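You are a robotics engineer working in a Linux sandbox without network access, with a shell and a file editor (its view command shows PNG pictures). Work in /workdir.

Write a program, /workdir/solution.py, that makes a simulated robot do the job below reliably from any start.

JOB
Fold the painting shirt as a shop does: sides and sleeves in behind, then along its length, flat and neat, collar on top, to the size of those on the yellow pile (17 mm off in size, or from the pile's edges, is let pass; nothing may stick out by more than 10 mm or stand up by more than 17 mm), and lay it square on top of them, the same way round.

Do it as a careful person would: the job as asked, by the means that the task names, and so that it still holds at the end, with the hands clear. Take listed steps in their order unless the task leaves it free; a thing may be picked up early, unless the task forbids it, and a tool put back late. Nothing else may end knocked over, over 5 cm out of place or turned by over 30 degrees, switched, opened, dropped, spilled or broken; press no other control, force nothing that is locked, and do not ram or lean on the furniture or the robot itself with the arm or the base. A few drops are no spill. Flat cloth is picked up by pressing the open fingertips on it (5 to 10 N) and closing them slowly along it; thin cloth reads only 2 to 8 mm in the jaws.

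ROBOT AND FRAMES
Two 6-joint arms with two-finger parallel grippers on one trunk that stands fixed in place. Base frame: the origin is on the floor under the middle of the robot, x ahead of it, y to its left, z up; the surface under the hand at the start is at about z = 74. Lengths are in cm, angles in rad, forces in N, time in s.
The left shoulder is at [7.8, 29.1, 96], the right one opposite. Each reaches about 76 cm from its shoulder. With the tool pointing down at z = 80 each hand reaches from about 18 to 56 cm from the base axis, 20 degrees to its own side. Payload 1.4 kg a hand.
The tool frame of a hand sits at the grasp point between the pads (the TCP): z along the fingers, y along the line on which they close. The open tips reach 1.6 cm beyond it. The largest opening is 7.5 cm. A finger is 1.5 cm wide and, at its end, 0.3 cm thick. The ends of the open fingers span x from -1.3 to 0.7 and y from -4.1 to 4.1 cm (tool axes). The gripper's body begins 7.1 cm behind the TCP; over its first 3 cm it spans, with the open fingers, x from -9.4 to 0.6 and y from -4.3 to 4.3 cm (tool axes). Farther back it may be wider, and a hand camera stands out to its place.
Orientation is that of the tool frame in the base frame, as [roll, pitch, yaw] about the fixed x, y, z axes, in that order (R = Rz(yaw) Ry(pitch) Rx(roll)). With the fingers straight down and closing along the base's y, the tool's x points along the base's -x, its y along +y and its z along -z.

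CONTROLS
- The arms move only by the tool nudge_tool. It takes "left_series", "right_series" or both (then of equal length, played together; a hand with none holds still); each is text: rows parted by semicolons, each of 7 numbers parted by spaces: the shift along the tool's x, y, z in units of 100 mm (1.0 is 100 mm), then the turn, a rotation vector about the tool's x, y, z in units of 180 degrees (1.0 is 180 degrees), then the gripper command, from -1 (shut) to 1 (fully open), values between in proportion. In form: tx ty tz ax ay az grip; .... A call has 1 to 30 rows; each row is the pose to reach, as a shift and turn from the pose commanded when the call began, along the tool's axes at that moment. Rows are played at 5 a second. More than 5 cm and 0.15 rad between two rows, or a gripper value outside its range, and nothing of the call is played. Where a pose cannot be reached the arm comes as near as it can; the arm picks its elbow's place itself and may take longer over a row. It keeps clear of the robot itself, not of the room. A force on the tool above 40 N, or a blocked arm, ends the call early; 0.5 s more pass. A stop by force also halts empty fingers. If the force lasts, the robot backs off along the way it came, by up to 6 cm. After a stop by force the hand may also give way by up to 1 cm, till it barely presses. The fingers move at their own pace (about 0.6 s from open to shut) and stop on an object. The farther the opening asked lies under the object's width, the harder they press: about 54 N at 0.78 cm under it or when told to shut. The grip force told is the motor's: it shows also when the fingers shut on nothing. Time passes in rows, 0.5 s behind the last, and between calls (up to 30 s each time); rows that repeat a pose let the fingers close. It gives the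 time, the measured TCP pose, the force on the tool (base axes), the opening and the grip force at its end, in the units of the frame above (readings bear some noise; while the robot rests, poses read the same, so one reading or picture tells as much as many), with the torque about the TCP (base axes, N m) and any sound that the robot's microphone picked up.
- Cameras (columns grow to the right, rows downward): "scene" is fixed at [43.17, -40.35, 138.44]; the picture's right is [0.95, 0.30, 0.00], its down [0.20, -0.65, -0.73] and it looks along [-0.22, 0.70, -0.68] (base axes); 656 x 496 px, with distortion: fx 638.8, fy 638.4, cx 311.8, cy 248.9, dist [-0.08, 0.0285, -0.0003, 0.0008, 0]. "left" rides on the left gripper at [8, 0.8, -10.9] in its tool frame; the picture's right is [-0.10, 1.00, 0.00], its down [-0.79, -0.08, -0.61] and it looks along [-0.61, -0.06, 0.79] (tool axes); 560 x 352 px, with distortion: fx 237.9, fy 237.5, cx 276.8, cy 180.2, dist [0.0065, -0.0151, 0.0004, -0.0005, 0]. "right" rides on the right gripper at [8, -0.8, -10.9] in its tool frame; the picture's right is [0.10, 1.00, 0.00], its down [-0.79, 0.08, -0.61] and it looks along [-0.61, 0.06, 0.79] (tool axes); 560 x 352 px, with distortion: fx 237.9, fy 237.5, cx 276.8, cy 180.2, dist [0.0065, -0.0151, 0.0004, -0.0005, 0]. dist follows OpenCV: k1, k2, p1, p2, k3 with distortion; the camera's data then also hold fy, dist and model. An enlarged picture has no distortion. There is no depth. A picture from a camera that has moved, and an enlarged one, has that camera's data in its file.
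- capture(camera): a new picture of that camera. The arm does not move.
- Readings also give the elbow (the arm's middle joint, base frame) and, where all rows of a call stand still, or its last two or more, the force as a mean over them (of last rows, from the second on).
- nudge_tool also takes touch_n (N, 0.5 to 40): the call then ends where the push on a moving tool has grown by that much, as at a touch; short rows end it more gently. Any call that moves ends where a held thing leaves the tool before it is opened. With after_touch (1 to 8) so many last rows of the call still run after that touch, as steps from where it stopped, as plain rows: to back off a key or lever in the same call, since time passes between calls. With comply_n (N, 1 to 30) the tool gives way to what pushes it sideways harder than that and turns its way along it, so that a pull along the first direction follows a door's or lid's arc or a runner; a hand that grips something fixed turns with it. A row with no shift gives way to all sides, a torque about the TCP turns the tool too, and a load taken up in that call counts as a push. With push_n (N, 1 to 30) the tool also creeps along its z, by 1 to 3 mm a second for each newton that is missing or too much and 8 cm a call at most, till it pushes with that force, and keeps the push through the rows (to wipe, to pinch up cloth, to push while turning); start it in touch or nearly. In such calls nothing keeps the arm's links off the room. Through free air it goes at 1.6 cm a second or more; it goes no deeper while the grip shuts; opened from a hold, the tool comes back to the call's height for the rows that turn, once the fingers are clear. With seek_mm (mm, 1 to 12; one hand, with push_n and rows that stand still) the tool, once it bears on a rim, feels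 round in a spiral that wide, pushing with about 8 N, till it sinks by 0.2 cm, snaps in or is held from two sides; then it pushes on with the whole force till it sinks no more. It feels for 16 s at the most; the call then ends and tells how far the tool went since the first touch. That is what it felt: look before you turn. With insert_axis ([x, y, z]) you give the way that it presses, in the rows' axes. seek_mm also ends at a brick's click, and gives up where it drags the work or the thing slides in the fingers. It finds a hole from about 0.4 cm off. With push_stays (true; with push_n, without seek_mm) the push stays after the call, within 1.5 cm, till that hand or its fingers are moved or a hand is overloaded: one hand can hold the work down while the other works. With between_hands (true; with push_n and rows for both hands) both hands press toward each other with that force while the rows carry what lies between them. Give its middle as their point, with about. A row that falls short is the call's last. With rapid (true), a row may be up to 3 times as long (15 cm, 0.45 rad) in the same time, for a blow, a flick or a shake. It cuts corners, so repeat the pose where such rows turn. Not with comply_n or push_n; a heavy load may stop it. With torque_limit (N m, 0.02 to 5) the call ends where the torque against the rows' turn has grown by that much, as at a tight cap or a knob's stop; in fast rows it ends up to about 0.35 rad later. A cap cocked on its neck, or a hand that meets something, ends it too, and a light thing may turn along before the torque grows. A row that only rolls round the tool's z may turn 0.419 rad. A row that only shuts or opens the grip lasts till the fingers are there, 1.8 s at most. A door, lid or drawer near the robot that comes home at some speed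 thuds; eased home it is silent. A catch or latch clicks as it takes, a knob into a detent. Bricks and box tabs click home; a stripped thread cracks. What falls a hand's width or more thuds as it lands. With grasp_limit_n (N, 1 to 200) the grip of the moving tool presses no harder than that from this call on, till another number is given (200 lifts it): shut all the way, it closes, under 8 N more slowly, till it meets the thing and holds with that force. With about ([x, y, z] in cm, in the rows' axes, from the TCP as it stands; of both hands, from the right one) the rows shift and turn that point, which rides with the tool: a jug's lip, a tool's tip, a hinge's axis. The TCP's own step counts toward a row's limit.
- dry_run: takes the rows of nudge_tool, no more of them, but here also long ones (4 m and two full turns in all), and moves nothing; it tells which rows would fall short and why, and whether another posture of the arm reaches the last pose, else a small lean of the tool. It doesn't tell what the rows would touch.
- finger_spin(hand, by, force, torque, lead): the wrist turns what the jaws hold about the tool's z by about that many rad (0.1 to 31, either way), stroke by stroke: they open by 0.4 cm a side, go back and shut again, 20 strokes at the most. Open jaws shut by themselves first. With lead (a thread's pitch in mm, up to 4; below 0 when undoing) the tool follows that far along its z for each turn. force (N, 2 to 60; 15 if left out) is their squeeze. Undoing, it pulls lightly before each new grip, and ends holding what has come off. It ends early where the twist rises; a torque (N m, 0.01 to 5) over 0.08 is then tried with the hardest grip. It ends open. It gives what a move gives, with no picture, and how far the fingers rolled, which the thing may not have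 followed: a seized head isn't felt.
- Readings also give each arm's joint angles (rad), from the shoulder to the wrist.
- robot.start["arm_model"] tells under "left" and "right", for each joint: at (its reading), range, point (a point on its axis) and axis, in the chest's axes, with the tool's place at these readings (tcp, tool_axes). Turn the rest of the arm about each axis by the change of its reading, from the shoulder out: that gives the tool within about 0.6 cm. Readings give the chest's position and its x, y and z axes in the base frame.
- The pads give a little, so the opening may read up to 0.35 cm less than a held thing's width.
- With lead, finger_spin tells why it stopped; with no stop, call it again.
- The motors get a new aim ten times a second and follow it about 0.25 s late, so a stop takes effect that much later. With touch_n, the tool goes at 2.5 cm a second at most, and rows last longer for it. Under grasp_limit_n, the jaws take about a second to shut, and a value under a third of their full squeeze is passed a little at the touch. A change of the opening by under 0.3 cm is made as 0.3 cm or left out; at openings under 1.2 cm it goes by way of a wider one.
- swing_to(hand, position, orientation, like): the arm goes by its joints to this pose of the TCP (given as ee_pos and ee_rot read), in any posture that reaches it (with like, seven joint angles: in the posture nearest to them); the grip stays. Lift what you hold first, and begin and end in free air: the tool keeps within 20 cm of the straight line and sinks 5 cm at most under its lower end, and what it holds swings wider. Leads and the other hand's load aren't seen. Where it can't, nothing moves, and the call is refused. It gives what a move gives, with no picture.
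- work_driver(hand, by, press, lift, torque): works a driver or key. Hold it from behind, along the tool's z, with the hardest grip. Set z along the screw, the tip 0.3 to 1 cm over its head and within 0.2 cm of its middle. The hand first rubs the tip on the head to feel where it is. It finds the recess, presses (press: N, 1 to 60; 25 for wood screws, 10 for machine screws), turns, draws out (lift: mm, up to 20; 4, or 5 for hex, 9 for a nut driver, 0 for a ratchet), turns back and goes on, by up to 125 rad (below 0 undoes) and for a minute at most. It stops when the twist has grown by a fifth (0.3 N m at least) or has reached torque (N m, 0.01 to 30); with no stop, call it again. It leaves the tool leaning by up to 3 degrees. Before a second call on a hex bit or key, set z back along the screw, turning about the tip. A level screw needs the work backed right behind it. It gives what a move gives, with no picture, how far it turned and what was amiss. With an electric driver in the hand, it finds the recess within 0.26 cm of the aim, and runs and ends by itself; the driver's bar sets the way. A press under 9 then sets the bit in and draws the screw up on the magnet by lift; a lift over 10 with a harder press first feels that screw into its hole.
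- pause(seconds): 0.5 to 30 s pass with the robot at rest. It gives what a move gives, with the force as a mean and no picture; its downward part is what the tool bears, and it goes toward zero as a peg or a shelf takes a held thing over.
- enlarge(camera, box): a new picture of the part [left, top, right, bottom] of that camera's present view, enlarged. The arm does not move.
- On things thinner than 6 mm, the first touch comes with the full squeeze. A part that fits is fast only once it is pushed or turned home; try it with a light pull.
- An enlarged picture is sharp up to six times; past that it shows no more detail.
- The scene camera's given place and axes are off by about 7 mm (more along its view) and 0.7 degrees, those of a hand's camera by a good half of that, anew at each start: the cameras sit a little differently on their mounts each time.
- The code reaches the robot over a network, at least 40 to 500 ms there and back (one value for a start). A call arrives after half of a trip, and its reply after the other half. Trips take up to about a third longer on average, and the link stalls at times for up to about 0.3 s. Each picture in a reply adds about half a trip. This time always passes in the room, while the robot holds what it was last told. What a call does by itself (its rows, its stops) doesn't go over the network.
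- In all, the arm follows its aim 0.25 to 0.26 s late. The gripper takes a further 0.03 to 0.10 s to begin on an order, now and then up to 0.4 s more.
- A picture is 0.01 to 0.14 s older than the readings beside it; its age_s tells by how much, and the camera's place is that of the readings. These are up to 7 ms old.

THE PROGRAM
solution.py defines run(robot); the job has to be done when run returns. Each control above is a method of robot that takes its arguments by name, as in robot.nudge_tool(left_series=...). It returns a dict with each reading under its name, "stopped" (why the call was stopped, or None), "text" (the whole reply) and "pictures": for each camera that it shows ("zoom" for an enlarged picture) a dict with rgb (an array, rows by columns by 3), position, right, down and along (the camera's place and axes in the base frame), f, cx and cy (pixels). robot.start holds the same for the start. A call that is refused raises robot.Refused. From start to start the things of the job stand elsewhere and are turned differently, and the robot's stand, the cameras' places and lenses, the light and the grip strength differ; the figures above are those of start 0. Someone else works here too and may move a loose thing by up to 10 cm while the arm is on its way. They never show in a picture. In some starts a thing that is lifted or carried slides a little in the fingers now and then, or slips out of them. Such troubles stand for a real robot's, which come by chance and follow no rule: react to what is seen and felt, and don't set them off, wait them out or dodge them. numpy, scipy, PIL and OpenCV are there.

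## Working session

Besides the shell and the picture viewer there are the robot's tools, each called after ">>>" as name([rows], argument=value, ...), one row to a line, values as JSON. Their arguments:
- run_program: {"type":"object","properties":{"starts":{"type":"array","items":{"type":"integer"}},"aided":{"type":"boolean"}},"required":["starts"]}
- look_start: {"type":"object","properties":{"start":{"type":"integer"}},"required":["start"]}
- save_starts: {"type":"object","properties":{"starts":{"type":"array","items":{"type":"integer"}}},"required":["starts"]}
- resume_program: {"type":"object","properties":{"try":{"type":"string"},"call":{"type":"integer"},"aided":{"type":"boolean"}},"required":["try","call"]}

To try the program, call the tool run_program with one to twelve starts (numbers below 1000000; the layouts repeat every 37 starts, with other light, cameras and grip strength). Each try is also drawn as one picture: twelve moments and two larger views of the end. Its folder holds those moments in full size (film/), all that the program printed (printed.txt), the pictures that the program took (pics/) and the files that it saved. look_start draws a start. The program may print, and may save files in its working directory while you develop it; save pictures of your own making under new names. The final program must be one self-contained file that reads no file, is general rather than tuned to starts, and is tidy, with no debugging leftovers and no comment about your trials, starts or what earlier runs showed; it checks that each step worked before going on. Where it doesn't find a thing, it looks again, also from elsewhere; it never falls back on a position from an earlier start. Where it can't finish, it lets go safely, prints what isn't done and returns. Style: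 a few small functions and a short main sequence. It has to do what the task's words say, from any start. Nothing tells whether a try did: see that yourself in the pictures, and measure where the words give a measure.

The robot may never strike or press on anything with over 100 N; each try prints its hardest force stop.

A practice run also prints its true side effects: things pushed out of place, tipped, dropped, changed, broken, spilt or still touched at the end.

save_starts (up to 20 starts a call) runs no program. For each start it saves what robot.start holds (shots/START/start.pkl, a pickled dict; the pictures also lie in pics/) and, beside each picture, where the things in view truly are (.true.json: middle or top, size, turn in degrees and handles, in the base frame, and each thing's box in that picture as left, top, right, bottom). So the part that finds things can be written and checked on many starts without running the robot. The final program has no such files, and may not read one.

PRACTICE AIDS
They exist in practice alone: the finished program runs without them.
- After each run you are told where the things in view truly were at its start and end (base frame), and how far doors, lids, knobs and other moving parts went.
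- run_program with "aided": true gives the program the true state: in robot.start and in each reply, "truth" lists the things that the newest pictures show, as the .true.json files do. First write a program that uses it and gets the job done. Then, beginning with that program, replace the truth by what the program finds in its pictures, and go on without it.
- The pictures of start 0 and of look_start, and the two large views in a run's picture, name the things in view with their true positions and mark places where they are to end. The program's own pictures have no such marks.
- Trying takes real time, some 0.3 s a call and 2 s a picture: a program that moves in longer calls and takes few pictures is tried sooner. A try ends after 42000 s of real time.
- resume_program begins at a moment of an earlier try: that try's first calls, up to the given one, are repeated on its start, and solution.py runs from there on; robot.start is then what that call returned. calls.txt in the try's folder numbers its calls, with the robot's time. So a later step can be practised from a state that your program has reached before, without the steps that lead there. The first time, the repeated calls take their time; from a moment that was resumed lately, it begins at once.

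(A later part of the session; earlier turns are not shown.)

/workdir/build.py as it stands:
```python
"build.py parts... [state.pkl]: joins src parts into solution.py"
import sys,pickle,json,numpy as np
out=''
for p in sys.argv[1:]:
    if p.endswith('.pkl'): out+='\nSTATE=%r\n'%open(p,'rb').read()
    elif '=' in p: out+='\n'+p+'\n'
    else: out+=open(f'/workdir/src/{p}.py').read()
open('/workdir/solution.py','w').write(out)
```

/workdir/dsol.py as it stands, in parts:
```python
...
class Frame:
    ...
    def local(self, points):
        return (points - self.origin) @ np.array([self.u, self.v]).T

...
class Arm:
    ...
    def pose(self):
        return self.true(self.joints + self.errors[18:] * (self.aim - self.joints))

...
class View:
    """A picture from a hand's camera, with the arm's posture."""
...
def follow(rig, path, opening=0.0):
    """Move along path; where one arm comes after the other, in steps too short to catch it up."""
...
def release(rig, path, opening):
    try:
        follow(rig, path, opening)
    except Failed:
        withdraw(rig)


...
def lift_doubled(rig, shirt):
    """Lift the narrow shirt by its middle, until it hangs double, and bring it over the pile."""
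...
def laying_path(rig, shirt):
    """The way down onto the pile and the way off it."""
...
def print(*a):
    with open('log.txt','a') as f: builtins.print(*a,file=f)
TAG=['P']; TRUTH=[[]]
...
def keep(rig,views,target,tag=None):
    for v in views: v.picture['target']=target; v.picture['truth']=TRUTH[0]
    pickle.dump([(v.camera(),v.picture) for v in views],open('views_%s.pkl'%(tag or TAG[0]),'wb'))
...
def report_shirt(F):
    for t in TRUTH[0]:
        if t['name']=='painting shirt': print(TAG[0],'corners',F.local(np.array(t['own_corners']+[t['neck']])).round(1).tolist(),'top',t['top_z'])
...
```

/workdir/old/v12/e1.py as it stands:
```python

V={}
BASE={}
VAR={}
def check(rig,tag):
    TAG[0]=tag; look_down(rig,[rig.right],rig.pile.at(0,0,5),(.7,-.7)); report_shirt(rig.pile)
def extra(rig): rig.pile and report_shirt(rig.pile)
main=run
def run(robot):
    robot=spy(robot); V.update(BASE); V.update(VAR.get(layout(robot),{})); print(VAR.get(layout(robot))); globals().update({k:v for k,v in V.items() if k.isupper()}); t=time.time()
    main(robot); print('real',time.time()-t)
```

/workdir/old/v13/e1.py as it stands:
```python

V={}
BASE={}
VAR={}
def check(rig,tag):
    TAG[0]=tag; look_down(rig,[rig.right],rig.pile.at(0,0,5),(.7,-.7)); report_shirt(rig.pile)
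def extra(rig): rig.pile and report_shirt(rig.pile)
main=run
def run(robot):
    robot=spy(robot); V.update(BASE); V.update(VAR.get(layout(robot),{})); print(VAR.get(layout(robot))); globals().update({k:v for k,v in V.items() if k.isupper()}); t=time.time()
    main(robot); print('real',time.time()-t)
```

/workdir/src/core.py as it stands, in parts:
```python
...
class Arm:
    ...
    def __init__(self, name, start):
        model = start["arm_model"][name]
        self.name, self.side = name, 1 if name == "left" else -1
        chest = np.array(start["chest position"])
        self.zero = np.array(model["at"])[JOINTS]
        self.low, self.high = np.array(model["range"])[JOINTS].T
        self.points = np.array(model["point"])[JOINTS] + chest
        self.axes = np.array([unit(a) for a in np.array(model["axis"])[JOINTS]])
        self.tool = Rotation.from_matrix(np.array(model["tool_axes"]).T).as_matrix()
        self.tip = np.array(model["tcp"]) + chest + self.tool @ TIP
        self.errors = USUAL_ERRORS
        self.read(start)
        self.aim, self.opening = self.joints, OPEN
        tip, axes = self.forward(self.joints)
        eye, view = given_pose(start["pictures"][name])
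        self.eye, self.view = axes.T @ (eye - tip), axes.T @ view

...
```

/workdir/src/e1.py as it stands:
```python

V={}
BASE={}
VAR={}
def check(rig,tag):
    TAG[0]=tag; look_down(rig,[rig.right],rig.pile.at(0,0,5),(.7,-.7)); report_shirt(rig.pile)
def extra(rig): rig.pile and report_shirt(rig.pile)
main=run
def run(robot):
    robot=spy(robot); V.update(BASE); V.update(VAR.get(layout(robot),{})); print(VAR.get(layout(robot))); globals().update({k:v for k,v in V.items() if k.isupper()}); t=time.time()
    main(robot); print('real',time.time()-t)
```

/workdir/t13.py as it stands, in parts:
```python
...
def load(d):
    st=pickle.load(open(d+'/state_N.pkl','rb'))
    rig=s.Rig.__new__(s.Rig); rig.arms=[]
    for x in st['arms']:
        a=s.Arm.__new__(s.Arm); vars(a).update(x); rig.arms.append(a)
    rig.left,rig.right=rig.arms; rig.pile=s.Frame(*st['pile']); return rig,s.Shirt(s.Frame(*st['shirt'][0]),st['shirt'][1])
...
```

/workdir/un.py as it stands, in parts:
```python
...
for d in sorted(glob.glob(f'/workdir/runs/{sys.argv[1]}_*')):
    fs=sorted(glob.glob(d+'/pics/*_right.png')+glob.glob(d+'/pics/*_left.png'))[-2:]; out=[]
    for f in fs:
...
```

```bash
cd /workdir; for r in 040 041 044 045 046 047 049; do d=$(ls -d runs/${r}_* | head -1); echo $r; grep -E "^(BASE|VAR)=" $d/solution.py | cut -c1-400; grep -A4 "^def cross_grips" $d/solution.py | tail -2;  grep -A3 "^def hanging" $d/solution.py | tail -1; grep "^FIRST_CREASE" $d/solution.py; done;  OMP_NUM_THREADS=1 python reg.py 044 045 046 047 049 2>&1 | sed 's/cg None None None//' | cut -c1-150
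```

```text
040
BASE={}
VAR={}
    half = np.clip(3.85 - 0.3 * (shoulders - 15.6), 3.4, 4.15)
    print('half', half)  #DEBUG
    return 0.5, np.array([0.14, -0.14]) + 0.06 * first
FIRST_CREASE, SECOND_CREASE, CROSS_CREASE = (8.3, 8.4), (7.5, 8.0), 22.0
041
BASE=dict(cg=.2,sz=4.7,sq=9.2,sl=.3)
VAR={36:A_,4:B_,9:C_,26:A_,0:B_,2:C_,3:A_,5:B_,6:C_,8:A_,10:B_,24:C_}
    half = np.clip(3.85 - 0.3 * (shoulders - 15.6), 3.4, 4.15)
    half = half + V['cg']  #DEBUG
    return 0.5, np.array([0.14, -0.14]) + 0.06 * first
FIRST_CREASE, SECOND_CREASE, CROSS_CREASE = (8.3, 8.4), (7.5, 8.0), 22.0
044
BASE=dict(more=0)
VAR={36:A_,4:B_,9:A_,26:B_,11:A_,2:B_,3:A_,5:B_,7:A_,8:B_,10:A_,24:B_}
    half = np.clip(3.85 - 0.3 * (shoulders - 15.6), 3.4, 4.1) - 0.25 * cramped(rig.pile)
    return {rig.left: (-half, 0.82, 0), rig.right: (half, -0.52, 0)}
    return 0.5, np.array([0.15, -0.15]) + 0.07 * first + V['more'] * np.array([1, -1])
FIRST_CREASE, SECOND_CREASE, CROSS_CREASE = (8.3, 8.4), (7.5, 8.0), 22.0
045
BASE={}
VAR={}
    half = np.clip(3.85 - 0.3 * (shoulders - 15.6), 3.4, 4.1) - 0.25 * cramped(rig.pile)
    return {rig.left: (-half, 0.82, 0), rig.right: (half, -0.52, 0)}
    return 0.5, np.array([0.15, -0.15]) + 0.07 * first
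FIRST_CREASE, SECOND_CREASE, CROSS_CREASE = (8.3, 8.4), (7.5, 8.0), 22.0
046
BASE={}
VAR={}
    half = np.clip(3.85 - 0.3 * (shoulders - 15.6), 3.4, 4.1) - 0.25 * cramped(rig.pile)
    return {rig.left: (-half, 0.82, 0), rig.right: (half, -0.52, 0)}
    if 'leans' in V: return 0.5, np.array(V['leans'])  #DEBUG
FIRST_CREASE, SECOND_CREASE, CROSS_CREASE = (8.3, 8.4), (7.5, 8.0), 22.0
047
BASE={}
VAR={}
    half = np.clip(3.85 - 0.3 * (shoulders - 15.6), 3.4, 4.1) - 0.25 * cramped(rig.pile)
    return {rig.left: (-half, 0.82, 0), rig.right: (half, -0.52, 0)}
    return 0.5, (0.19 + 0.03 * first, -0.07)
FIRST_CREASE, SECOND_CREASE, CROSS_CREASE = (8.3, 8.4), (7.5, 8.0), 22.0
049
BASE={}
VAR={7:dict(leans=(.1,-.2)),23:dict(leans=(.24,-.02)),26:dict(leans=(.24,-.02)),16:dict(leans=(.24,-.02)),15:dict(leans=(.24,-.02)),22:dict(leans=(.24,-.02))}
    half = np.clip(3.85 - 0.3 * (shoulders - 15.6), 3.4, 4.1) - 0.25 * cramped(rig.pile)
    return {rig.left: (-half, 0.82, 0), rig.right: (half, -0.52, 0)}
    if 'leans' in V: return 0.5, np.array(V['leans'])  #DEBUG
FIRST_CREASE, SECOND_CREASE, CROSS_CREASE = (8.3, 8.4), (7.5, 8.0), 22.0
44_1109 lay 36  first  1 [[8.5, 7.5], [8.0, 7.8]] hem 16.5 sh 15.4 pile 40 -32 W 19.1 L 22.7 H 3.1
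44_1112 lay 2  first  1 [[7.5, 7.3], [8.3, 7.9]] hem 15.8 sh 15.2 pile 30 -34 W 18.6 L 22.6 H 3.0
44_1113 lay 3  first  1 [[9.4, 8.8], [7.2, 8.0]] hem 16.6 sh 16.8 pile 38 -34 W 19.4 L 22.6 H 3.2
44_1114 lay 4  first -1 [[10.8, 5.7], [6.6, 7.7]] hem 17.4 sh 13.4 pile 35 -23 W 18.3 L 21.8 H 3.3
44_1115 lay 5  first  1 [[8.3, 7.5], [7.8, 7.7]] hem 16.0 sh 15.1 pile 43 -31 W 18.2 L 22.0 H 3.2
44_1117 lay 7  first -1 [[8.8, 8.8], [8.0, 7.3]] hem 16.8 sh 16.2 pile 32 -22 W 19.0 L 22.4 H 3.8
44_1118 lay 8  first  1 [[8.9, 7.8], [6.8, 8.3]] hem 15.7 sh 16.0 pile 38 -31 W 18.3 L 22.6 H 3.3
44_1119 lay 9  first  1 [[7.0, 7.4], [9.6, 7.2]] hem 16.7 sh 14.6 pile 31 -27 W 18.0 L 22.8 H 3.0
44_1120 lay 10  first  1 [[9.1, 7.1], [7.9, 8.1]] hem 17.0 sh 15.2 pile 37 -32 W 17.6 L 22.0 H 3.0
44_1121 lay 11  first  1 [[10.5, 6.2], [6.7, 7.8]] hem 17.2 sh 14.0 pile 48 -23 W 19.8 L 22.9 H 2.7
044_468 lay 24  first  1 [[7.9, 6.6], [7.9, 8.6]] hem 15.8 sh 15.2 pile 29 -34 W 18.1 L 23.7 H 3.1
044_470 lay 26  first  1 [[9.1, 6.9], [7.3, 7.7]] hem 16.4 sh 14.6 pile 30 -33 W 18.1 L 23.0 H 3.1
045_488 lay 7  first -1 [[7.5, 8.9], [8.0, 7.4]] hem 15.5 sh 16.3 pile 32 -22 W 18.6 L 23.2 H 3.3
045_525 lay 7  first -1 [[9.8, 8.9], [6.5, 7.3]] hem 16.3 sh 16.3 pile 32 -22 W 19.6 L 23.2 H 3.7
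045_562 lay 7  first -1 [[8.1, 8.5], [8.6, 6.9]] hem 16.7 sh 15.4 pile 32 -22 W 18.0 L 23.2 H 3.6
045_599 lay 7  first -1 [[9.9, 8.5], [6.4, 8.0]] hem 16.2 sh 16.5 pile 32 -22 W 19.2 L 22.6 H 3.8
045_636 lay 7  first -1 [[6.9, 8.4], [9.6, 6.2]] hem 16.5 sh 14.6 pile 32 -22 W 19.3 L 22.3 H 3.1
045_673 lay 7  first -1 [[7.5, 8.2], [8.3, 6.9]] hem 15.8 sh 15.2 pile 32 -22 W 19.1 L 23.0 H 3.6
045_710 lay 7  first -1 [[8.8, 8.2], [7.4, 7.3]] hem 16.2 sh 15.5 pile 32 -22 W 18.8 L 22.8 H 3.8
045_747 lay 7  first -1 [[10.5, 7.4], [6.4, 7.9]] hem 16.9 sh 15.3 pile 32 -22 W 18.8 L 22.7 H 3.7
045_784 lay 7  first -1 [[9.6, 8.3], [6.7, 7.3]] hem 16.3 sh 15.6 pile 32 -22 W 18.4 L 22.8 H 3.8
045_821 lay 7  first -1 [[6.9, 8.1], [9.0, 7.3]] hem 15.9 sh 15.4 pile 32 -22 W 18.6 L 22.6 H 5.2
045_858 lay 7  first -1 [[9.6, 9.0], [7.0, 7.3]] hem 16.6 sh 16.4 pile 32 -22 W 19.1 L 22.8 H 3.8
045_895 lay 7  first -1 [[9.3, 8.3], [8.1, 6.4]] hem 17.4 sh 14.7 pile 32 -22 W 20.8 L 22.3 H 2.8
46_3707 lay 7  first -1 [[8.7, 8.3], [6.9, 7.1]] hem 15.6 sh 15.4 pile 32 -22 W 18.0 L 23.2 H 3.8
46_3744 lay 7  first -1 [[8.2, 7.8], [7.7, 7.2]] hem 15.9 sh 15.0 pile 32 -22 W 18.0 L 22.7 H 3.1
46_3781 lay 7  first -1 [[7.9, 7.7], [8.4, 7.2]] hem 16.3 sh 15.0 pile 32 -22 W 19.9 L 22.7 H 3.0
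46_3818 lay 7  first -1 [[9.1, 8.2], [6.4, 8.0]] hem 15.5 sh 16.2 pile 32 -22 W 19.0 L 23.7 H 3.0
46_3855 lay 7  first -1 [[9.0, 7.4], [7.6, 7.6]] hem 16.6 sh 15.0 pile 32 -22 W 17.4 L 22.6 H 3.5
46_3892 lay 7  first -1 [[9.2, 7.1], [7.5, 7.2]] hem 16.7 sh 14.2 pile 32 -22 W 18.4 L 22.6 H 3.1
46_3929 lay 7  first -1 [[8.6, 7.5], [7.8, 7.3]] hem 16.4 sh 14.7 pile 32 -22 W 18.8 L 22.6 H 3.2
46_3966 lay 7  first -1 [[8.2, 9.7], [9.5, 6.2]] hem 17.8 sh 15.9 pile 32 -22 W 18.3 L 23.0 H 3.4
46_4003 lay 7  first -1 [[7.6, 8.4], [8.2, 7.2]] hem 15.7 sh 15.6 pile 32 -22 W 18.3 L 22.8 H 3.1
46_4040 lay 7  first -1 [[8.6, 7.6], [7.3, 6.9]] hem 15.9 sh 14.5 pile 32 -22 W 19.6 L 22.7 H 3.4
46_4077 lay 7  first -1 [[8.0, 8.9], [8.2, 6.5]] hem 16.2 sh 15.4 pile 32 -22 W 18.1 L 22.1 H 4.5
46_4114 lay 7  first -1 [[8.4, 7.8], [7.9, 7.0]] hem 16.3 sh 14.7 pile 32 -22 W 18.8 L 22.9 H 3.0
47_4148 lay 4  first -1 [[5.9, 8.3], [9.6, 7.2]] hem 15.5 sh 15.4 pile 35 -23 W 18.9 L 23.1 H 3.0
47_4151 lay 7  first -1 [[8.9, 7.6], [7.5, 7.6]] hem 16.4 sh 15.2 pile 32 -22 W 18.3 L 22.8 H 3.0
47_4153 lay 9  first  1 [[9.5, 6.8], [6.4, 8.1]] hem 16.0 sh 14.9 pile 31 -27 W 17.1 L 23.1 H 3.2
47_4164 lay 20  first -1 [[10.1, 8.6], [7.0, 8.0]] hem 17.0 sh 16.6 pile 35 -31 W 19.1 L 23.1 H 2.9
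47_4170 lay 26  first  1 [[9.8, 8.4], [7.4, 7.1]] hem 17.2 sh 15.5 pile 30 -36 W 18.2 L 23.0 H 3.1
47_4179 lay 35  first  1 [[9.0, 8.7], [7.2, 7.1]] hem 16.2 sh 15.9 pile 41 -29 W 19.3 L 22.6 H 3.8
47_4180 lay 36  first  1 [[8.7, 7.6], [8.0, 7.8]] hem 16.7 sh 15.4 pile 39 -31 W 19.0 L 22.3 H 3.2
47_4185 lay 4  first -1 [[11.6, 6.9], [6.3, 7.6]] hem 17.9 sh 14.5 pile 35 -23 W 18.6 L 22.6 H 2.9
47_4188 lay 7  first -1 [[7.4, 8.5], [8.0, 6.6]] hem 15.4 sh 15.1 pile 32 -22 W 17.3 L 22.7 H 3.1
47_4201 lay 20  first -1 [[8.9, 8.6], [7.1, 7.1]] hem 16.0 sh 15.7 pile 35 -34 W 18.1 L 22.6 H 2.9
47_4225 lay 7  first -1 [[9.1, 7.8], [7.0, 7.5]] hem 16.1 sh 15.3 pile 32 -22 W 17.9 L 22.9 H 4.0
47_4262 lay 7  first -1 [[7.7, 8.1], [8.7, 7.1]] hem 16.4 sh 15.2 pile 32 -22 W 17.9 L 23.1 H 3.5
49_4299 lay 7  first -1 [[9.2, 7.7], [6.4, 8.0]] hem 15.6 sh 15.7 pile 32 -22 W 19.1 L 23.1 H 4.2
49_4307 lay 15  first  1 [[9.1, 7.2], [7.3, 8.2]] hem 16.4 sh 15.4 pile 51 -22 W 18.3 L 22.3 H 3.1
49_4308 lay 16  first  1 [[9.2, 7.5], [7.0, 8.1]] hem 16.2 sh 15.6 pile 29 -32 W 18.7 L 23.4 H 2.8
49_4314 lay 22  first  1 [[9.8, 8.2], [6.5, 8.2]] hem 16.3 sh 16.4 pile 36 -26 W 19.6 L 22.8 H 2.9
49_4315 lay 23  first  1 [[8.5, 7.9], [8.1, 7.0]] hem 16.5 sh 14.9 pile 31 -29 W 18.9 L 22.8 H 3.0
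49_4318 lay 26  first  1 [[9.4, 7.2], [7.9, 8.1]] hem 17.4 sh 15.3 pile 30 -36 W 18.9 L 23.6 H 3.3
49_4336 lay 7  first -1 [[8.9, 7.7], [6.6, 8.2]] hem 15.5 sh 15.8 pile 32 -22 W 18.1 L 23.1 H 3.2
49_4352 lay 23  first  1 [[8.3, 7.1], [7.7, 7.6]] hem 16.0 sh 14.6 pile 31 -29 W 18.2 L 23.4 H 4.5
49_4373 lay 7  first -1 [[9.0, 7.4], [8.1, 7.2]] hem 17.2 sh 14.6 pile 32 -22 W 19.4 L 23.1 H 3.5
49_4410 lay 7  first -1 [[7.1, 8.5], [8.0, 6.5]] hem 15.1 sh 15.0 pile 32 -22 W 19.1 L 23.2 H 4.1
49_4447 lay 7  first -1 [[9.7, 7.2], [6.8, 7.9]] hem 16.5 sh 15.2 pile 32 -22 W 19.6 L 22.6 H 3.7
49_4484 lay 7  first -1 [[9.7, 7.4], [6.9, 7.0]] hem 16.6 sh 14.4 pile 32 -22 W 18.6 L 23.8 H 3.7
```

```bash
cd /workdir; tail -60 runs/052_start1158/calls.txt | cut -c1-110; ls runs/052_start1158/pics | grep png | tail -16 | tr '\n' ' '; sed -n '/^def cross_grips/,/^def within_reach/p' src/job.py; cat src/main.py
```

```text
107 141.0 s nudge_tool
108 142.2 s nudge_tool
109 143.6 s nudge_tool
110 145.1 s swing_to
111 146.2 s swing_to
112 146.3 s capture
113 147.5 s swing_to
114 147.6 s capture
115 148.8 s swing_to
116 148.8 s capture
117 154.1 s nudge_tool
118 155.4 s swing_to
119 156.9 s swing_to
120 158.0 s nudge_tool
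121 158.1 s dry_run
122 158.2 s capture
123 159.7 s nudge_tool
124 164.7 s nudge_tool
125 171.3 s nudge_tool
126 171.4 s capture
127 174.6 s nudge_tool
128 174.9 s capture
129 176.7 s nudge_tool
130 178.3 s swing_to
131 179.4 s swing_to
132 180.9 s nudge_tool
133 182.5 s swing_to
134 189.3 s nudge_tool
135 195.8 s nudge_tool
136 202.4 s nudge_tool
137 209.0 s nudge_tool
138 215.6 s nudge_tool
139 222.1 s nudge_tool
140 228.7 s nudge_tool
141 235.3 s nudge_tool
142 239.2 s nudge_tool
143 240.6 s swing_to
144 241.5 s nudge_tool
145 242.7 s swing_to
146 242.7 s capture
147 244.0 s swing_to
148 244.1 s capture
149 245.2 s swing_to
150 245.3 s capture
151 246.8 s swing_to
152 248.2 s nudge_tool
153 248.3 s capture
154 249.5 s nudge_tool
155 250.7 s nudge_tool
156 251.8 s nudge_tool
157 253.0 s nudge_tool
158 254.4 s nudge_tool
159 255.3 s nudge_tool
160 256.6 s swing_to
161 257.8 s swing_to
162 257.9 s capture
163 259.1 s swing_to
164 259.2 s capture
165 260.4 s swing_to
166 260.4 s capture
114_right.png 116_scene.png 120_scene.png 130_right.png 132_right.png 134_scene.png 141_scene.png 146_right.png 148_right.png 171_right.png 173_right.png 175_scene.png 178_scene.png 187_right.png 189_right.png 191_scene.png def cross_grips(rig, shirt):
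    """How the hands hold the narrow shirt: the closer together, the less its shoulders spread."""
    shoulders = sum(fold[1] for fold in shirt.folds.values())
    half = np.clip(3.85 - 0.3 * (shoulders - 15.6), 3.4, 4.1) - 0.25 * cramped(rig.pile)
    return {rig.left: (-half, 0.82, 0), rig.right: (half, -0.52, 0)}


def across(place, a, height, *hold):
    return line(place.at(a, 0, height), place.angle - np.pi / 2, *hold)


def hanging(shirt):
    """The hold that keeps the hanging sides from swinging out: the hands lean away from each other."""
    first = next(iter(shirt.folds))
    return 0.5, (0.2 + 0.04 * first, -0.03)


def cramped(pile):
    """From 0 to 1: how little room the hands have between the pile and the trunk."""
    return np.clip((35.5 - pile.origin[0]) / 6, 0, 1)


def laying_keys(pile, shirt):
    """From high over the pile's collar down to its near edge, and away."""
    low = np.array([-2.7, 9.7, 0.4]) + cramped(pile) * np.array([0, 1, -0.2])
    end = np.array([-8.7, 6.2, 0.4]) + cramped(pile) * np.array([1.1, 2.5, -0.4])
    return ([across(pile, *key, *hanging(shirt)) for key in ((10, 27.5, 0.55), (9.4, 25, 0.55), low)] +
            [across(pile, *key, 0.9, (-0.1, 0.1)) for key in (end, end + [-0.7, 3, -0.1], (-7, 14.2, end[2]))])


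def lift_doubled(rig, shirt):
    """Lift the narrow shirt by its middle, until it hangs double, and bring it over the pile."""
    left, right = shirt.folds[1], shirt.folds[-1]
    crease = shirt.place.moved(CROSS_CREASE, (left - right).mean() / 2, np.diff(left - right)[0] / 86)
    keys = [across(crease, 0, 0), across(crease, 0.8, 4, 0, 0.5), across(crease, 6, 22, 0.44, *hanging(shirt)),
            across(crease, 6, 27.5, 0.55, *hanging(shirt)), laying_keys(rig.pile, shirt)[0]]
    path = plan(rig, between(keys, [2, 5, 2, 10]), [cross_grips(rig, shirt)])
    pinch(rig, path, opening=7.3, force=10, thickness=0.45)
    carry(rig, path)
    return path


def owl_on_pile(rig, height, within):
    """Where on the pile the right hand's camera sees the owl's eyes, if it does."""
    view = View(rig, rig.right)
    keep(rig, [view], rig.pile.origin, 'L')  #DEBUG
    eyes = eye_points([view], height, rig.pile.origin, within)
    print('owl', eyes is not None and np.r_[rig.pile.local(eyes).mean(0), rig.pile.local(eyes)[:, 1].std()].round(1))  #DEBUG
    return None if eyes is None else rig.pile.local(eyes)


def pile_was_moved(rig):
    """With the shirt hanging over it: whether the pile has left its place, which is then corrected."""
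    eyes = owl_on_pile(rig, LAYERS[1] + 0.5, 14)
    if eyes is None or np.linalg.norm(eyes.mean(0) - FOLDED_EYES) < 3:
        return False
    rig.pile = rig.pile.moved(*eyes.mean(0) - FOLDED_EYES)
    return True


def lies_well(rig):
    """Whether the owl on the shirt, which is still held, lies spread out in the middle of the pile."""
    eyes = owl_on_pile(rig, LAYERS[2] + 0.6, 8)
    return eyes is not None and eyes[:, 1].std() > 1.2 and all(abs(eyes.mean(0) + [0, 0.3]) < [2.8, 1.7])


def laying_path(rig, shirt):
    """The way down onto the pile and the way off it."""
    skew = 0.015 + 0.01 * next(iter(shirt.folds))     # the shoulder that was folded first spreads more
    offset = np.array([0.7, 0.15]) + cramped(rig.pile) * np.array([-0.7, 0.35])
    rows = between(laying_keys(rig.pile.moved(*offset, -skew), shirt), [3, 6, 3, 2, 2])
    path = plan(rig, rows, [cross_grips(rig, shirt)])
    return path[:-4], path[-5:]


def drape(rig, shirt):
    """Fold the shirt along its length and lay it on the pile; if it comes to lie badly, lay it anew."""
    down, away = laying_path(rig, shirt)
    lifted = lift_doubled(rig, shirt)
    for last in (False, False, True):
        if pile_was_moved(rig):
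            with or_lay_back(rig, lifted):
                down, away = laying_path(rig, shirt)
        follow(rig, down)
        if last or lies_well(rig):
            break
        follow(rig, down[-2::-1])
    release(rig, away, 3)


def fold_onto_pile(rig, shirt):
    for _ in range(3):
        for _ in range(2):
            slide_pile(rig, shirt, within_reach(rig, shirt))
        TAG[0] = 'N'; save(rig, shirt=(shirt.place.values(), shirt.folds)); TAG[0] = 'L'  #DEBUG
        if attempt(rig, drape, shirt):
            return
        shirt = measure_shirt(rig, shirt)
        find_pile(rig, shirt)
    raise Failed("the shirt could not be laid on the pile")


def pat(rig):
    """Press the folded shirt flat with the open fingertips, spot by spot."""
    arm = nearer_arm(rig, rig.pile.origin)
    spots = [line(rig.pile.at(a, b, 5), rig.pile.angle) for a, b in PAT_SPOTS]
    path = plan(rig, spots, either_way({arm: (0, 0)}), level=True)
    approach(rig, {arm: arm.true(path[0][arm])}, path[0], 5)
    rows = []
    for touch in path:
        above, near, down = shifted(touch, 5.5 * UP), shifted(touch, 1.5 * UP), {arm: arm.pressing(touch[arm], 5)}
        rows += [above, above, near, touch, down, down, near, above, above]
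    follow(rig, rows + [shifted(path[-1], 11 * UP)], 5)


def pile_outline(rig, views):
    """The edge points that hang together with the pile; the floor beyond the table looks yellow too."""
    points = rig.pile.local(edge_points(views, LAYERS[2]))
    points = points[(abs(points) < PILE_HALF + 4).all(1)]
    on_pile = outside(points, FOLDED) < 1
    if on_pile.sum() < 50:
        raise Failed("the pile's edges do not show")
    groups = fclusterdata(points, 1, "distance")
    return points[np.isin(groups, groups[on_pile])]


def inspect(rig):
    """Look whether the shirt lies face up on the pile and keeps to its edges."""
    views = look_down(rig, [nearer_arm(rig, rig.pile.origin)], rig.pile.at(0, 0, 5), (0.7, -0.7))
    if eye_points(views, LAYERS[2] + 0.6, rig.pile.origin, 4) is None:
        raise Failed("the shirt does not lie face up in the middle of the pile")
    low, high = np.percentile(pile_outline(rig, views), (0.5, 99.5), axis=0)
    print("The pile with the shirt on it measures %.1f by %.1f cm." % tuple(high - low))
    if np.max([-low - PILE_HALF, high - PILE_HALF, high - low - 2 * PILE_HALF]) > TOLERANCE:
        raise Failed("the shirt reaches too far over the pile's edges")


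# ---------------------------------------------------------------- the pile

def within_reach(rig, shirt):


# ----------------------------------------------------------------- the job

@contextmanager
def safely(rig, job):
    try:
        yield
    except (Failed, rig.robot.Refused) as error:
        print("Not done: %s; %s." % (job, error))
        withdraw(rig)


def run(robot):
    rig, home = Rig(robot), None
    with safely(rig, "folding the shirt onto the pile"):
        shirt = Shirt(find_shirt(rig), {})
        find_pile(rig, shirt)
        side = first_side(rig, shirt)
        TAG[0] = 'A'  #DEBUG
        shirt = fold_side(rig, shirt, side, FIRST_CREASE)
        report_shirt(shirt.place); TAG[0] = 'B'  #DEBUG
        shirt = fold_side(rig, shirt, -side, SECOND_CREASE)
        report_shirt(shirt.place); TAG[0] = 'N'  #DEBUG
        find_pile(rig, shirt)
        home = rig.pile
        fold_onto_pile(rig, shirt)
        shirt = None
        check(rig, 'C')  #DEBUG
        attempt(rig, pat)
        TAG[0] = 'E'  #DEBUG
        inspect(rig)
    extra(rig); TAG[0] = 'D'  #DEBUG
    if home:
        with safely(rig, "putting the pile back"):
            put_pile_back(rig, shirt, home)
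```

```bash
cd /workdir; cat > held.py <<'P'
"held.py starts...: hanging, laid and final right-hand pictures of unaided tries"
import sys,glob,cv2,numpy as np,json
rows=[]
for st in sys.argv[1:]:
    d=glob.glob(f'runs/05*_start{st}')[0]; fs=sorted(glob.glob(d+'/pics/*_right.png'))
    z=[json.load(open(f[:-3]+'json'))['position'][2] for f in fs]
    i=max(k for k in range(len(fs)) if z[k]<100)
    r=[cv2.resize(cv2.imread(fs[k]),None,fx=.6,fy=.6,interpolation=cv2.INTER_AREA) for k in (i-1,i,i+1)]
    cv2.putText(r[0],st,(5,20),0,.7,(0,0,255),2); rows.append(np.hstack(r))
h=len(rows)//2
cv2.imwrite('pics/H.png',np.hstack([np.vstack(rows[:h]),np.vstack(rows[h:])]))
P
python held.py 1158 1163 1169 1134 1161 1160 1164 1165 1166 1167
```

```text
(no output)
```

View /workdir/pics/H.png

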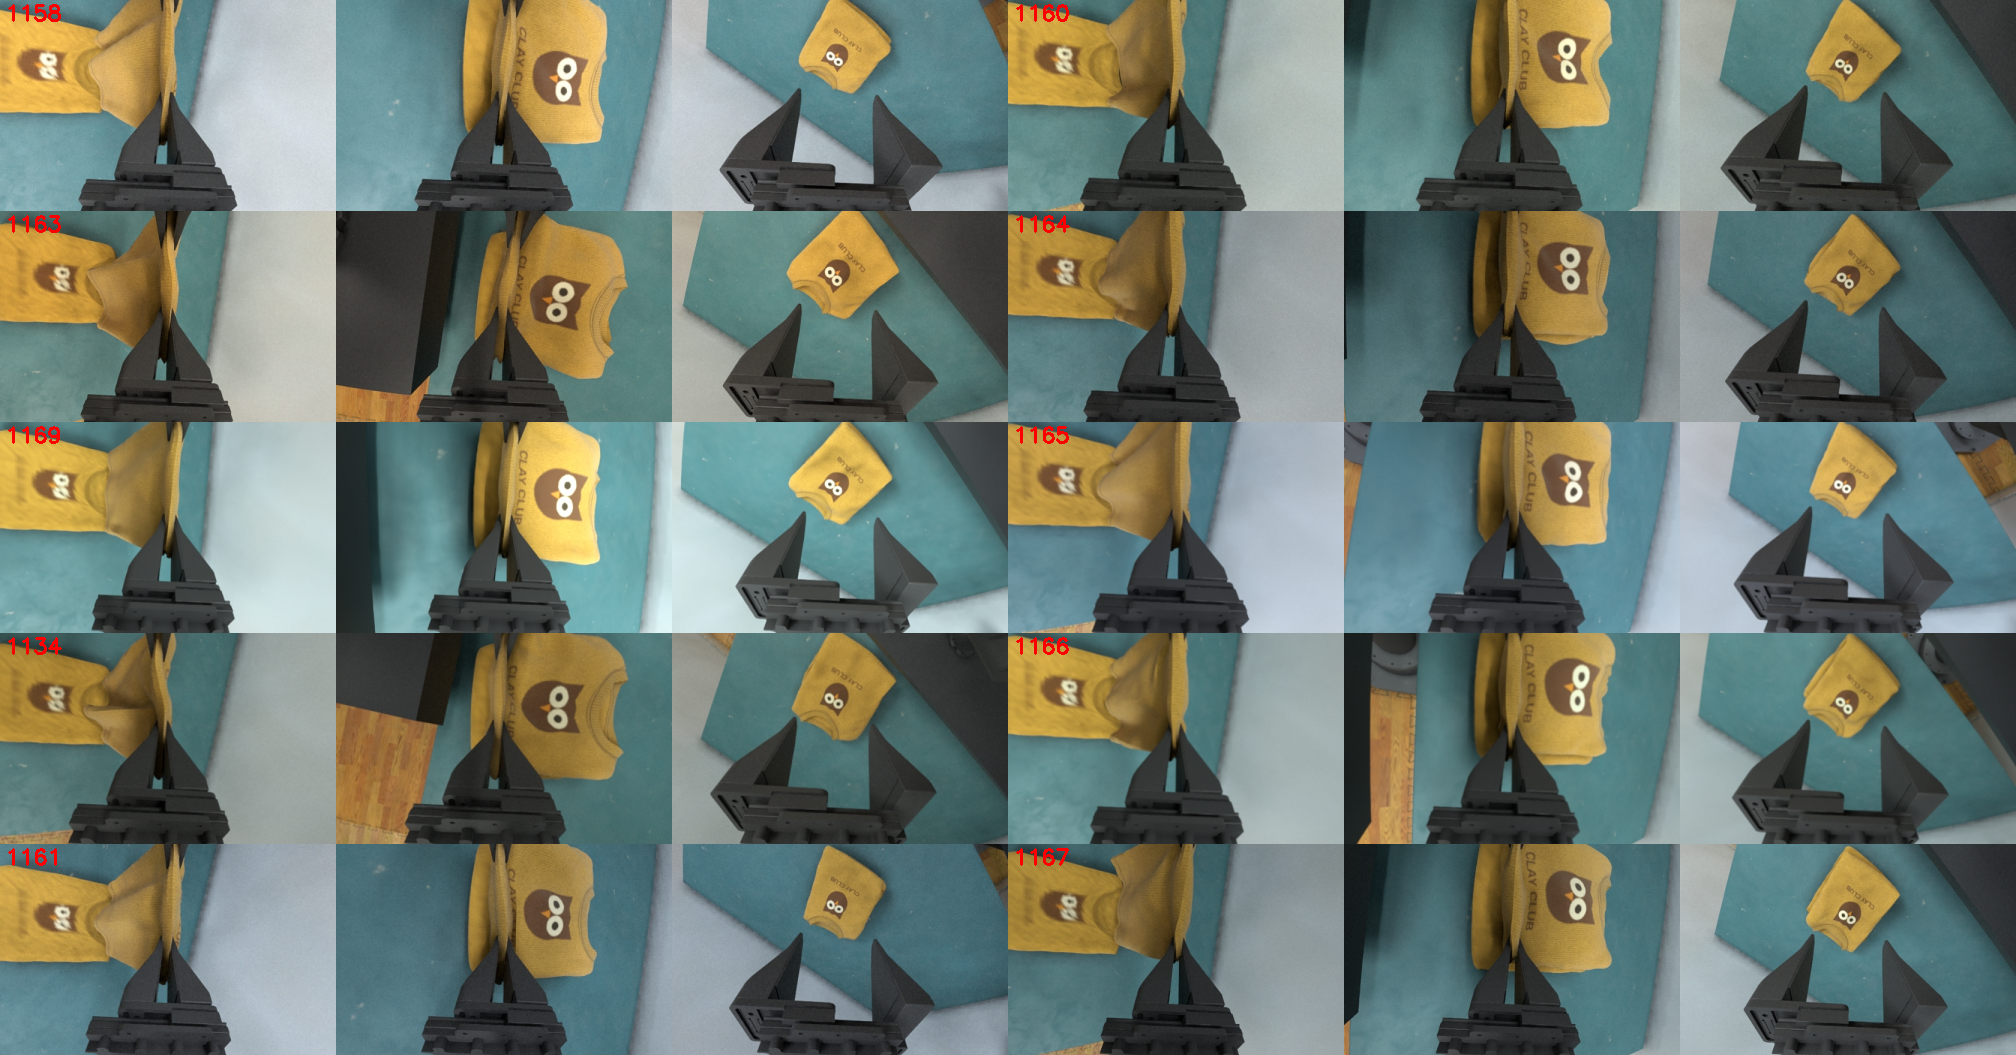

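```bash
cd /workdir; cp src/e1.py src/e1_plain.py; cat > src/e2.py <<'P'

HOLD=[0,0,0]
hanging0=hanging
def hanging(shirt):
    t,(l,r)=hanging0(shirt); return t+HOLD[0],(l+HOLD[1],r-HOLD[2])
SEQ=[(0,0,0),(0,0,0),(0,.12,.12),(0,.24,.24),(0,0,0),(-1,0,0)]
def drape(rig, shirt):
    HOLD[:]=SEQ[0]
    down, away = laying_path(rig, shirt)
    lifted = lift_doubled(rig, shirt)
    for i,h in enumerate(SEQ):
        if i:
            HOLD[:]=h
            try: down, away = laying_path(rig, shirt)
            except Failed: print('no plan',i)
            follow(rig, down[-2::-1])
        keep(rig,[View(rig,rig.right)],rig.pile.origin,'H%d'%i)
        print('hang',i,[(rig.pile.local(a.pose()[0]).round(1).tolist(),round(float(np.arcsin(a.pose()[1][:,2]@rig.pile.v)),2),a.width) for a in rig.arms])
        follow(rig, down)
        TAG[0]='L%d'%i
        keep(rig,[View(rig,a) for a in rig.arms][::-1],rig.pile.origin); report_shirt(rig.pile)
    release(rig, away, 3)
P
python build.py core plan see job main dbg e2 e1 && cp solution.py dsol.py && python -c "import dsol"
```

```text
(no output)
```

>>> run_program(starts=[1158,1163,1169,1134,1156,1161,1162,1145,1160,1166,1167,1153], aided=true)

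```text
start 1158: the program ran to its end; ended at 298 s after 199 calls; force stops 0; side effects: none; picture: runs/053_start1158/film.png
truly, at the start (base frame, cm): painting shirt middle [46.8, 12.1, 74.2], its own corners (two of the hem, then the upper outer ends) [[21.6, 25.5, 74.2], [26.1, -7.5, 74.2], [61.6, -11.4, 74.3], [54.8, 38.6, 74.3]], the middle of its top edge [66.9, 14.8, 74.2], 100% lying open; folded painting shirt middle [49.5, -32.7, 77.1], turned -78.0 degrees; folded painting shirt middle [50.6, -31.5, 75.0], turned -81.0 degrees
truly, at the end (base frame, cm): painting shirt middle [47.7, -32.8, 79.2], its own corners (two of the hem, then the upper outer ends) [[57.2, -30.6, 78.6], [56.4, -32.2, 79.0], [53.2, -27.1, 79.5], [52.9, -35.4, 79.0]], the middle of its top edge [58.3, -31.6, 78.3], 27% lying open; folded painting shirt middle [48.7, -32.3, 77.1], turned -82.0 degrees; folded painting shirt middle [50.0, -31.3, 75.0], turned -82.0 degrees

start 1163: the program ran to its end; ended at 340 s after 171 calls; force stops 0; side effects: none; picture: runs/053_start1163/film.png
truly, at the start (base frame, cm): painting shirt middle [46.9, 1.8, 74.2], its own corners (two of the hem, then the upper outer ends) [[22.3, 16.2, 74.2], [25.4, -16.9, 74.2], [60.7, -22.3, 74.3], [56.0, 28.0, 74.3]], the middle of its top edge [67.1, 3.7, 74.2], 100% lying open; folded painting shirt middle [31.0, -31.7, 77.1], turned -89.0 degrees; folded painting shirt middle [32.0, -31.4, 75.0], turned -92.0 degrees
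truly, at the end (base frame, cm): painting shirt middle [29.7, -31.5, 79.3], its own corners (two of the hem, then the upper outer ends) [[38.8, -29.2, 78.4], [38.2, -32.0, 78.6], [35.9, -27.2, 79.5], [35.0, -36.1, 79.5]], the middle of its top edge [41.4, -30.4, 78.3], 27% lying open; folded painting shirt middle [31.0, -31.7, 77.1], turned -89.0 degrees; folded painting shirt middle [32.0, -31.4, 75.0], turned -92.0 degrees

start 1169: the program ran to its end; ended at 297 s after 207 calls; force stops 0; side effects: none; picture: runs/053_start1169/film.png
truly, at the start (base frame, cm): painting shirt middle [45.9, 0.9, 74.2], its own corners (two of the hem, then the upper outer ends) [[20.2, 13.3, 74.2], [26.0, -19.5, 74.2], [61.6, -22.0, 74.3], [52.9, 27.8, 74.3]], the middle of its top edge [65.9, 4.4, 74.2], 100% lying open; folded painting shirt middle [32.9, -40.6, 77.1], turned -112.0 degrees; folded painting shirt middle [33.8, -40.2, 75.0], turned -115.0 degrees
truly, at the end (base frame, cm): painting shirt middle [33.1, -40.1, 79.3], its own corners (two of the hem, then the upper outer ends) [[41.9, -42.5, 78.6], [39.3, -48.1, 79.0], [40.8, -38.5, 80.1], [39.3, -38.6, 79.5]], the middle of its top edge [42.6, -45.9, 78.3], 28% lying open; folded painting shirt middle [33.8, -40.5, 77.1], turned -115.0 degrees; folded painting shirt middle [34.7, -40.3, 75.0], turned -115.0 degrees

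start 1134: the program ran to its end; ended at 385 s after 195 calls; force stops 0; side effects: none; picture: runs/053_start1134/film.png
truly, at the start (base frame, cm): painting shirt middle [47.0, 6.8, 74.2], its own corners (two of the hem, then the upper outer ends) [[20.0, 16.0, 74.2], [29.7, -15.9, 74.2], [65.3, -14.0, 74.3], [50.6, 34.3, 74.3]], the middle of its top edge [66.4, 12.7, 74.2], 100% lying open; folded painting shirt middle [29.8, -37.6, 77.1], turned -81.0 degrees; folded painting shirt middle [30.9, -36.4, 75.0], turned -83.0 degrees
truly, at the end (base frame, cm): painting shirt middle [29.2, -36.8, 79.3], its own corners (two of the hem, then the upper outer ends) [[37.3, -34.6, 78.5], [37.4, -36.3, 79.1], [35.3, -32.6, 79.5], [34.7, -36.8, 79.1]], the middle of its top edge [40.3, -34.8, 78.3], 27% lying open; folded painting shirt middle [29.6, -37.3, 77.1], turned -85.0 degrees; folded painting shirt middle [30.8, -36.6, 75.0], turned -85.0 degrees

start 1156: the program ran to its end; ended at 317 s after 211 calls; force stops 0; side effects: none; picture: runs/053_start1156/film.png
truly, at the start (base frame, cm): painting shirt middle [44.8, 6.6, 74.2], its own corners (two of the hem, then the upper outer ends) [[23.1, 25.0, 74.2], [20.4, -8.2, 74.2], [54.2, -19.5, 74.3], [58.3, 30.8, 74.3]], the middle of its top edge [65.0, 4.9, 74.2], 100% lying open; folded painting shirt middle [33.3, -33.6, 77.1], turned -81.0 degrees; folded painting shirt middle [34.4, -32.5, 75.0], turned -84.0 degrees
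truly, at the end (base frame, cm): painting shirt middle [32.4, -33.1, 79.3], its own corners (two of the hem, then the upper outer ends) [[42.2, -28.9, 78.5], [41.8, -35.9, 78.6], [36.8, -28.1, 79.5], [37.2, -36.5, 79.0]], the middle of its top edge [43.9, -32.3, 78.3], 28% lying open; folded painting shirt middle [33.4, -33.2, 77.1], turned -85.0 degrees; folded painting shirt middle [34.6, -32.5, 75.0], turned -86.0 degrees

start 1161: the program ran to its end; ended at 284 s after 202 calls; force stops 0; side effects: none; picture: runs/053_start1161/film.png
truly, at the start (base frame, cm): painting shirt middle [47.1, 0.0, 74.2], its own corners (two of the hem, then the upper outer ends) [[21.2, 11.9, 74.2], [27.6, -20.8, 74.2], [63.2, -22.5, 74.3], [53.5, 27.0, 74.3]], the middle of its top edge [67.0, 3.9, 74.2], 100% lying open; folded painting shirt middle [45.3, -45.6, 77.1], turned -114.0 degrees; folded painting shirt middle [46.2, -45.2, 75.0], turned -117.0 degrees
truly, at the end (base frame, cm): painting shirt middle [45.9, -46.0, 79.3], its own corners (two of the hem, then the upper outer ends) [[57.0, -45.7, 78.6], [53.9, -52.4, 78.7], [52.6, -44.9, 79.7], [49.0, -49.7, 79.0]], the middle of its top edge [55.7, -50.2, 78.3], 27% lying open; folded painting shirt middle [46.9, -46.1, 77.1], turned -116.0 degrees; folded painting shirt middle [47.7, -45.8, 75.0], turned -116.0 degrees

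start 1162: the program ran to its end; ended at 308 s after 210 calls; force stops 0; side effects: none; picture: runs/053_start1162/film.png
truly, at the start (base frame, cm): painting shirt middle [46.0, -1.4, 74.2], its own corners (two of the hem, then the upper outer ends) [[21.8, 13.6, 74.2], [24.1, -19.6, 74.2], [59.2, -25.7, 74.3], [55.7, 24.6, 74.3]], the middle of its top edge [66.2, 0.1, 74.2], 100% lying open; folded painting shirt middle [46.9, -48.3, 77.1], turned -115.0 degrees; folded painting shirt middle [47.8, -47.8, 75.0], turned -118.0 degrees
truly, at the end (base frame, cm): painting shirt middle [47.5, -48.6, 79.2], its own corners (two of the hem, then the upper outer ends) [[57.8, -51.0, 78.9], [56.1, -53.5, 78.7], [55.2, -47.7, 79.9], [49.1, -55.2, 79.1]], the middle of its top edge [57.1, -53.9, 78.4], 27% lying open; folded painting shirt middle [48.6, -48.3, 77.1], turned -116.0 degrees; folded painting shirt middle [49.4, -48.0, 75.0], turned -117.0 degrees

start 1145: the program ran to its end; ended at 325 s after 197 calls; force stops 0; side effects: none; picture: runs/053_start1145/film.png
truly, at the start (base frame, cm): painting shirt middle [52.8, 6.2, 74.2], its own corners (two of the hem, then the upper outer ends) [[26.0, 15.8, 74.2], [35.1, -16.2, 74.2], [70.7, -15.0, 74.3], [56.9, 33.6, 74.3]], the middle of its top edge [72.3, 11.7, 74.2], 100% lying open; folded painting shirt middle [39.8, -34.8, 77.1], turned -102.0 degrees; folded painting shirt middle [40.8, -35.0, 75.0], turned -105.0 degrees
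truly, at the end (base frame, cm): painting shirt middle [40.4, -35.0, 79.4], its own corners (two of the hem, then the upper outer ends) [[50.4, -34.5, 78.6], [49.0, -37.0, 78.9], [45.8, -30.3, 80.0], [44.6, -40.9, 79.5]], the middle of its top edge [51.4, -37.1, 78.4], 26% lying open; folded painting shirt middle [40.8, -34.7, 77.1], turned -101.0 degrees; folded painting shirt middle [41.6, -35.3, 75.0], turned -103.0 degrees

start 1160: the program ran to its end; ended at 343 s after 197 calls; force stops 0; side effects: none; picture: runs/053_start1160/film.png
truly, at the start (base frame, cm): painting shirt middle [49.1, 2.1, 74.2], its own corners (two of the hem, then the upper outer ends) [[24.5, 16.5, 74.2], [27.6, -16.7, 74.2], [62.9, -22.0, 74.3], [58.2, 28.3, 74.3]], the middle of its top edge [69.3, 4.0, 74.2], 100% lying open; folded painting shirt middle [37.8, -43.6, 77.1], turned -78.0 degrees; folded painting shirt middle [38.8, -42.4, 75.0], turned -80.0 degrees
truly, at the end (base frame, cm): painting shirt middle [36.9, -44.1, 79.4], its own corners (two of the hem, then the upper outer ends) [[45.4, -42.4, 78.5], [45.4, -41.5, 79.9], [43.5, -39.0, 79.5], [42.3, -47.8, 79.6]], the middle of its top edge [47.4, -41.4, 79.2], 26% lying open; folded painting shirt middle [37.7, -43.3, 77.1], turned -81.0 degrees; folded painting shirt middle [38.9, -42.3, 75.0], turned -81.0 degrees

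start 1166: the program ran to its end; ended at 361 s after 199 calls; force stops 0; side effects: none; picture: runs/053_start1166/film.png
truly, at the start (base frame, cm): painting shirt middle [50.9, 6.9, 74.2], its own corners (two of the hem, then the upper outer ends) [[25.8, 20.3, 74.2], [30.2, -12.7, 74.2], [65.6, -16.6, 74.3], [58.9, 33.4, 74.3]], the middle of its top edge [71.0, 9.6, 74.2], 100% lying open; folded painting shirt middle [40.7, -43.8, 77.1], turned -68.0 degrees; folded painting shirt middle [41.5, -43.0, 75.0], turned -71.0 degrees
truly, at the end (base frame, cm): painting shirt middle [39.6, -44.1, 79.4], its own corners (two of the hem, then the upper outer ends) [[46.4, -36.8, 79.7], [47.2, -41.2, 78.7], [44.1, -38.3, 79.7], [48.2, -44.2, 79.1]], the middle of its top edge [49.2, -39.9, 78.5], 27% lying open; folded painting shirt middle [40.2, -44.1, 77.1], turned -72.0 degrees; folded painting shirt middle [41.3, -43.4, 75.0], turned -72.0 degrees

start 1167: the program ran to its end; ended at 365 s after 191 calls; force stops 0; side effects: none; picture: runs/053_start1167/film.png
truly, at the start (base frame, cm): painting shirt middle [42.2, 13.9, 74.2], its own corners (two of the hem, then the upper outer ends) [[20.3, 32.2, 74.2], [17.9, -1.0, 74.2], [51.8, -12.1, 74.3], [55.5, 38.2, 74.3]], the middle of its top edge [62.4, 12.4, 74.2], 100% lying open; folded painting shirt middle [36.1, -37.0, 77.1], turned -87.0 degrees; folded painting shirt middle [37.2, -36.4, 75.0], turned -90.0 degrees
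truly, at the end (base frame, cm): painting shirt middle [35.9, -37.0, 79.3], its own corners (two of the hem, then the upper outer ends) [[43.8, -35.4, 78.8], [46.5, -40.7, 78.6], [40.0, -35.0, 79.4], [44.0, -37.6, 78.9]], the middle of its top edge [46.9, -38.7, 78.5], 28% lying open; folded painting shirt middle [36.0, -36.7, 77.1], turned -91.0 degrees; folded painting shirt middle [37.0, -36.4, 75.0], turned -91.0 degrees

start 1153: the program ran to its end; ended at 308 s after 199 calls; force stops 0; side effects: none; picture: runs/053_start1153/film.png
truly, at the start (base frame, cm): painting shirt middle [46.9, 5.5, 74.2], its own corners (two of the hem, then the upper outer ends) [[24.2, 22.7, 74.2], [23.3, -10.5, 74.2], [57.7, -20.0, 74.3], [59.0, 30.4, 74.3]], the middle of its top edge [67.2, 5.0, 74.2], 100% lying open; folded painting shirt middle [44.1, -38.4, 77.1], turned -95.0 degrees; folded painting shirt middle [45.1, -38.5, 75.0], turned -97.0 degrees
truly, at the end (base frame, cm): painting shirt middle [44.0, -38.3, 79.3], its own corners (two of the hem, then the upper outer ends) [[54.8, -35.1, 78.6], [53.2, -42.1, 78.6], [49.7, -33.9, 79.6], [47.1, -41.4, 79.2]], the middle of its top edge [54.5, -40.1, 78.3], 26% lying open; folded painting shirt middle [45.2, -38.2, 77.1], turned -97.0 degrees; folded painting shirt middle [46.2, -38.6, 75.0], turned -97.0 degrees
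```

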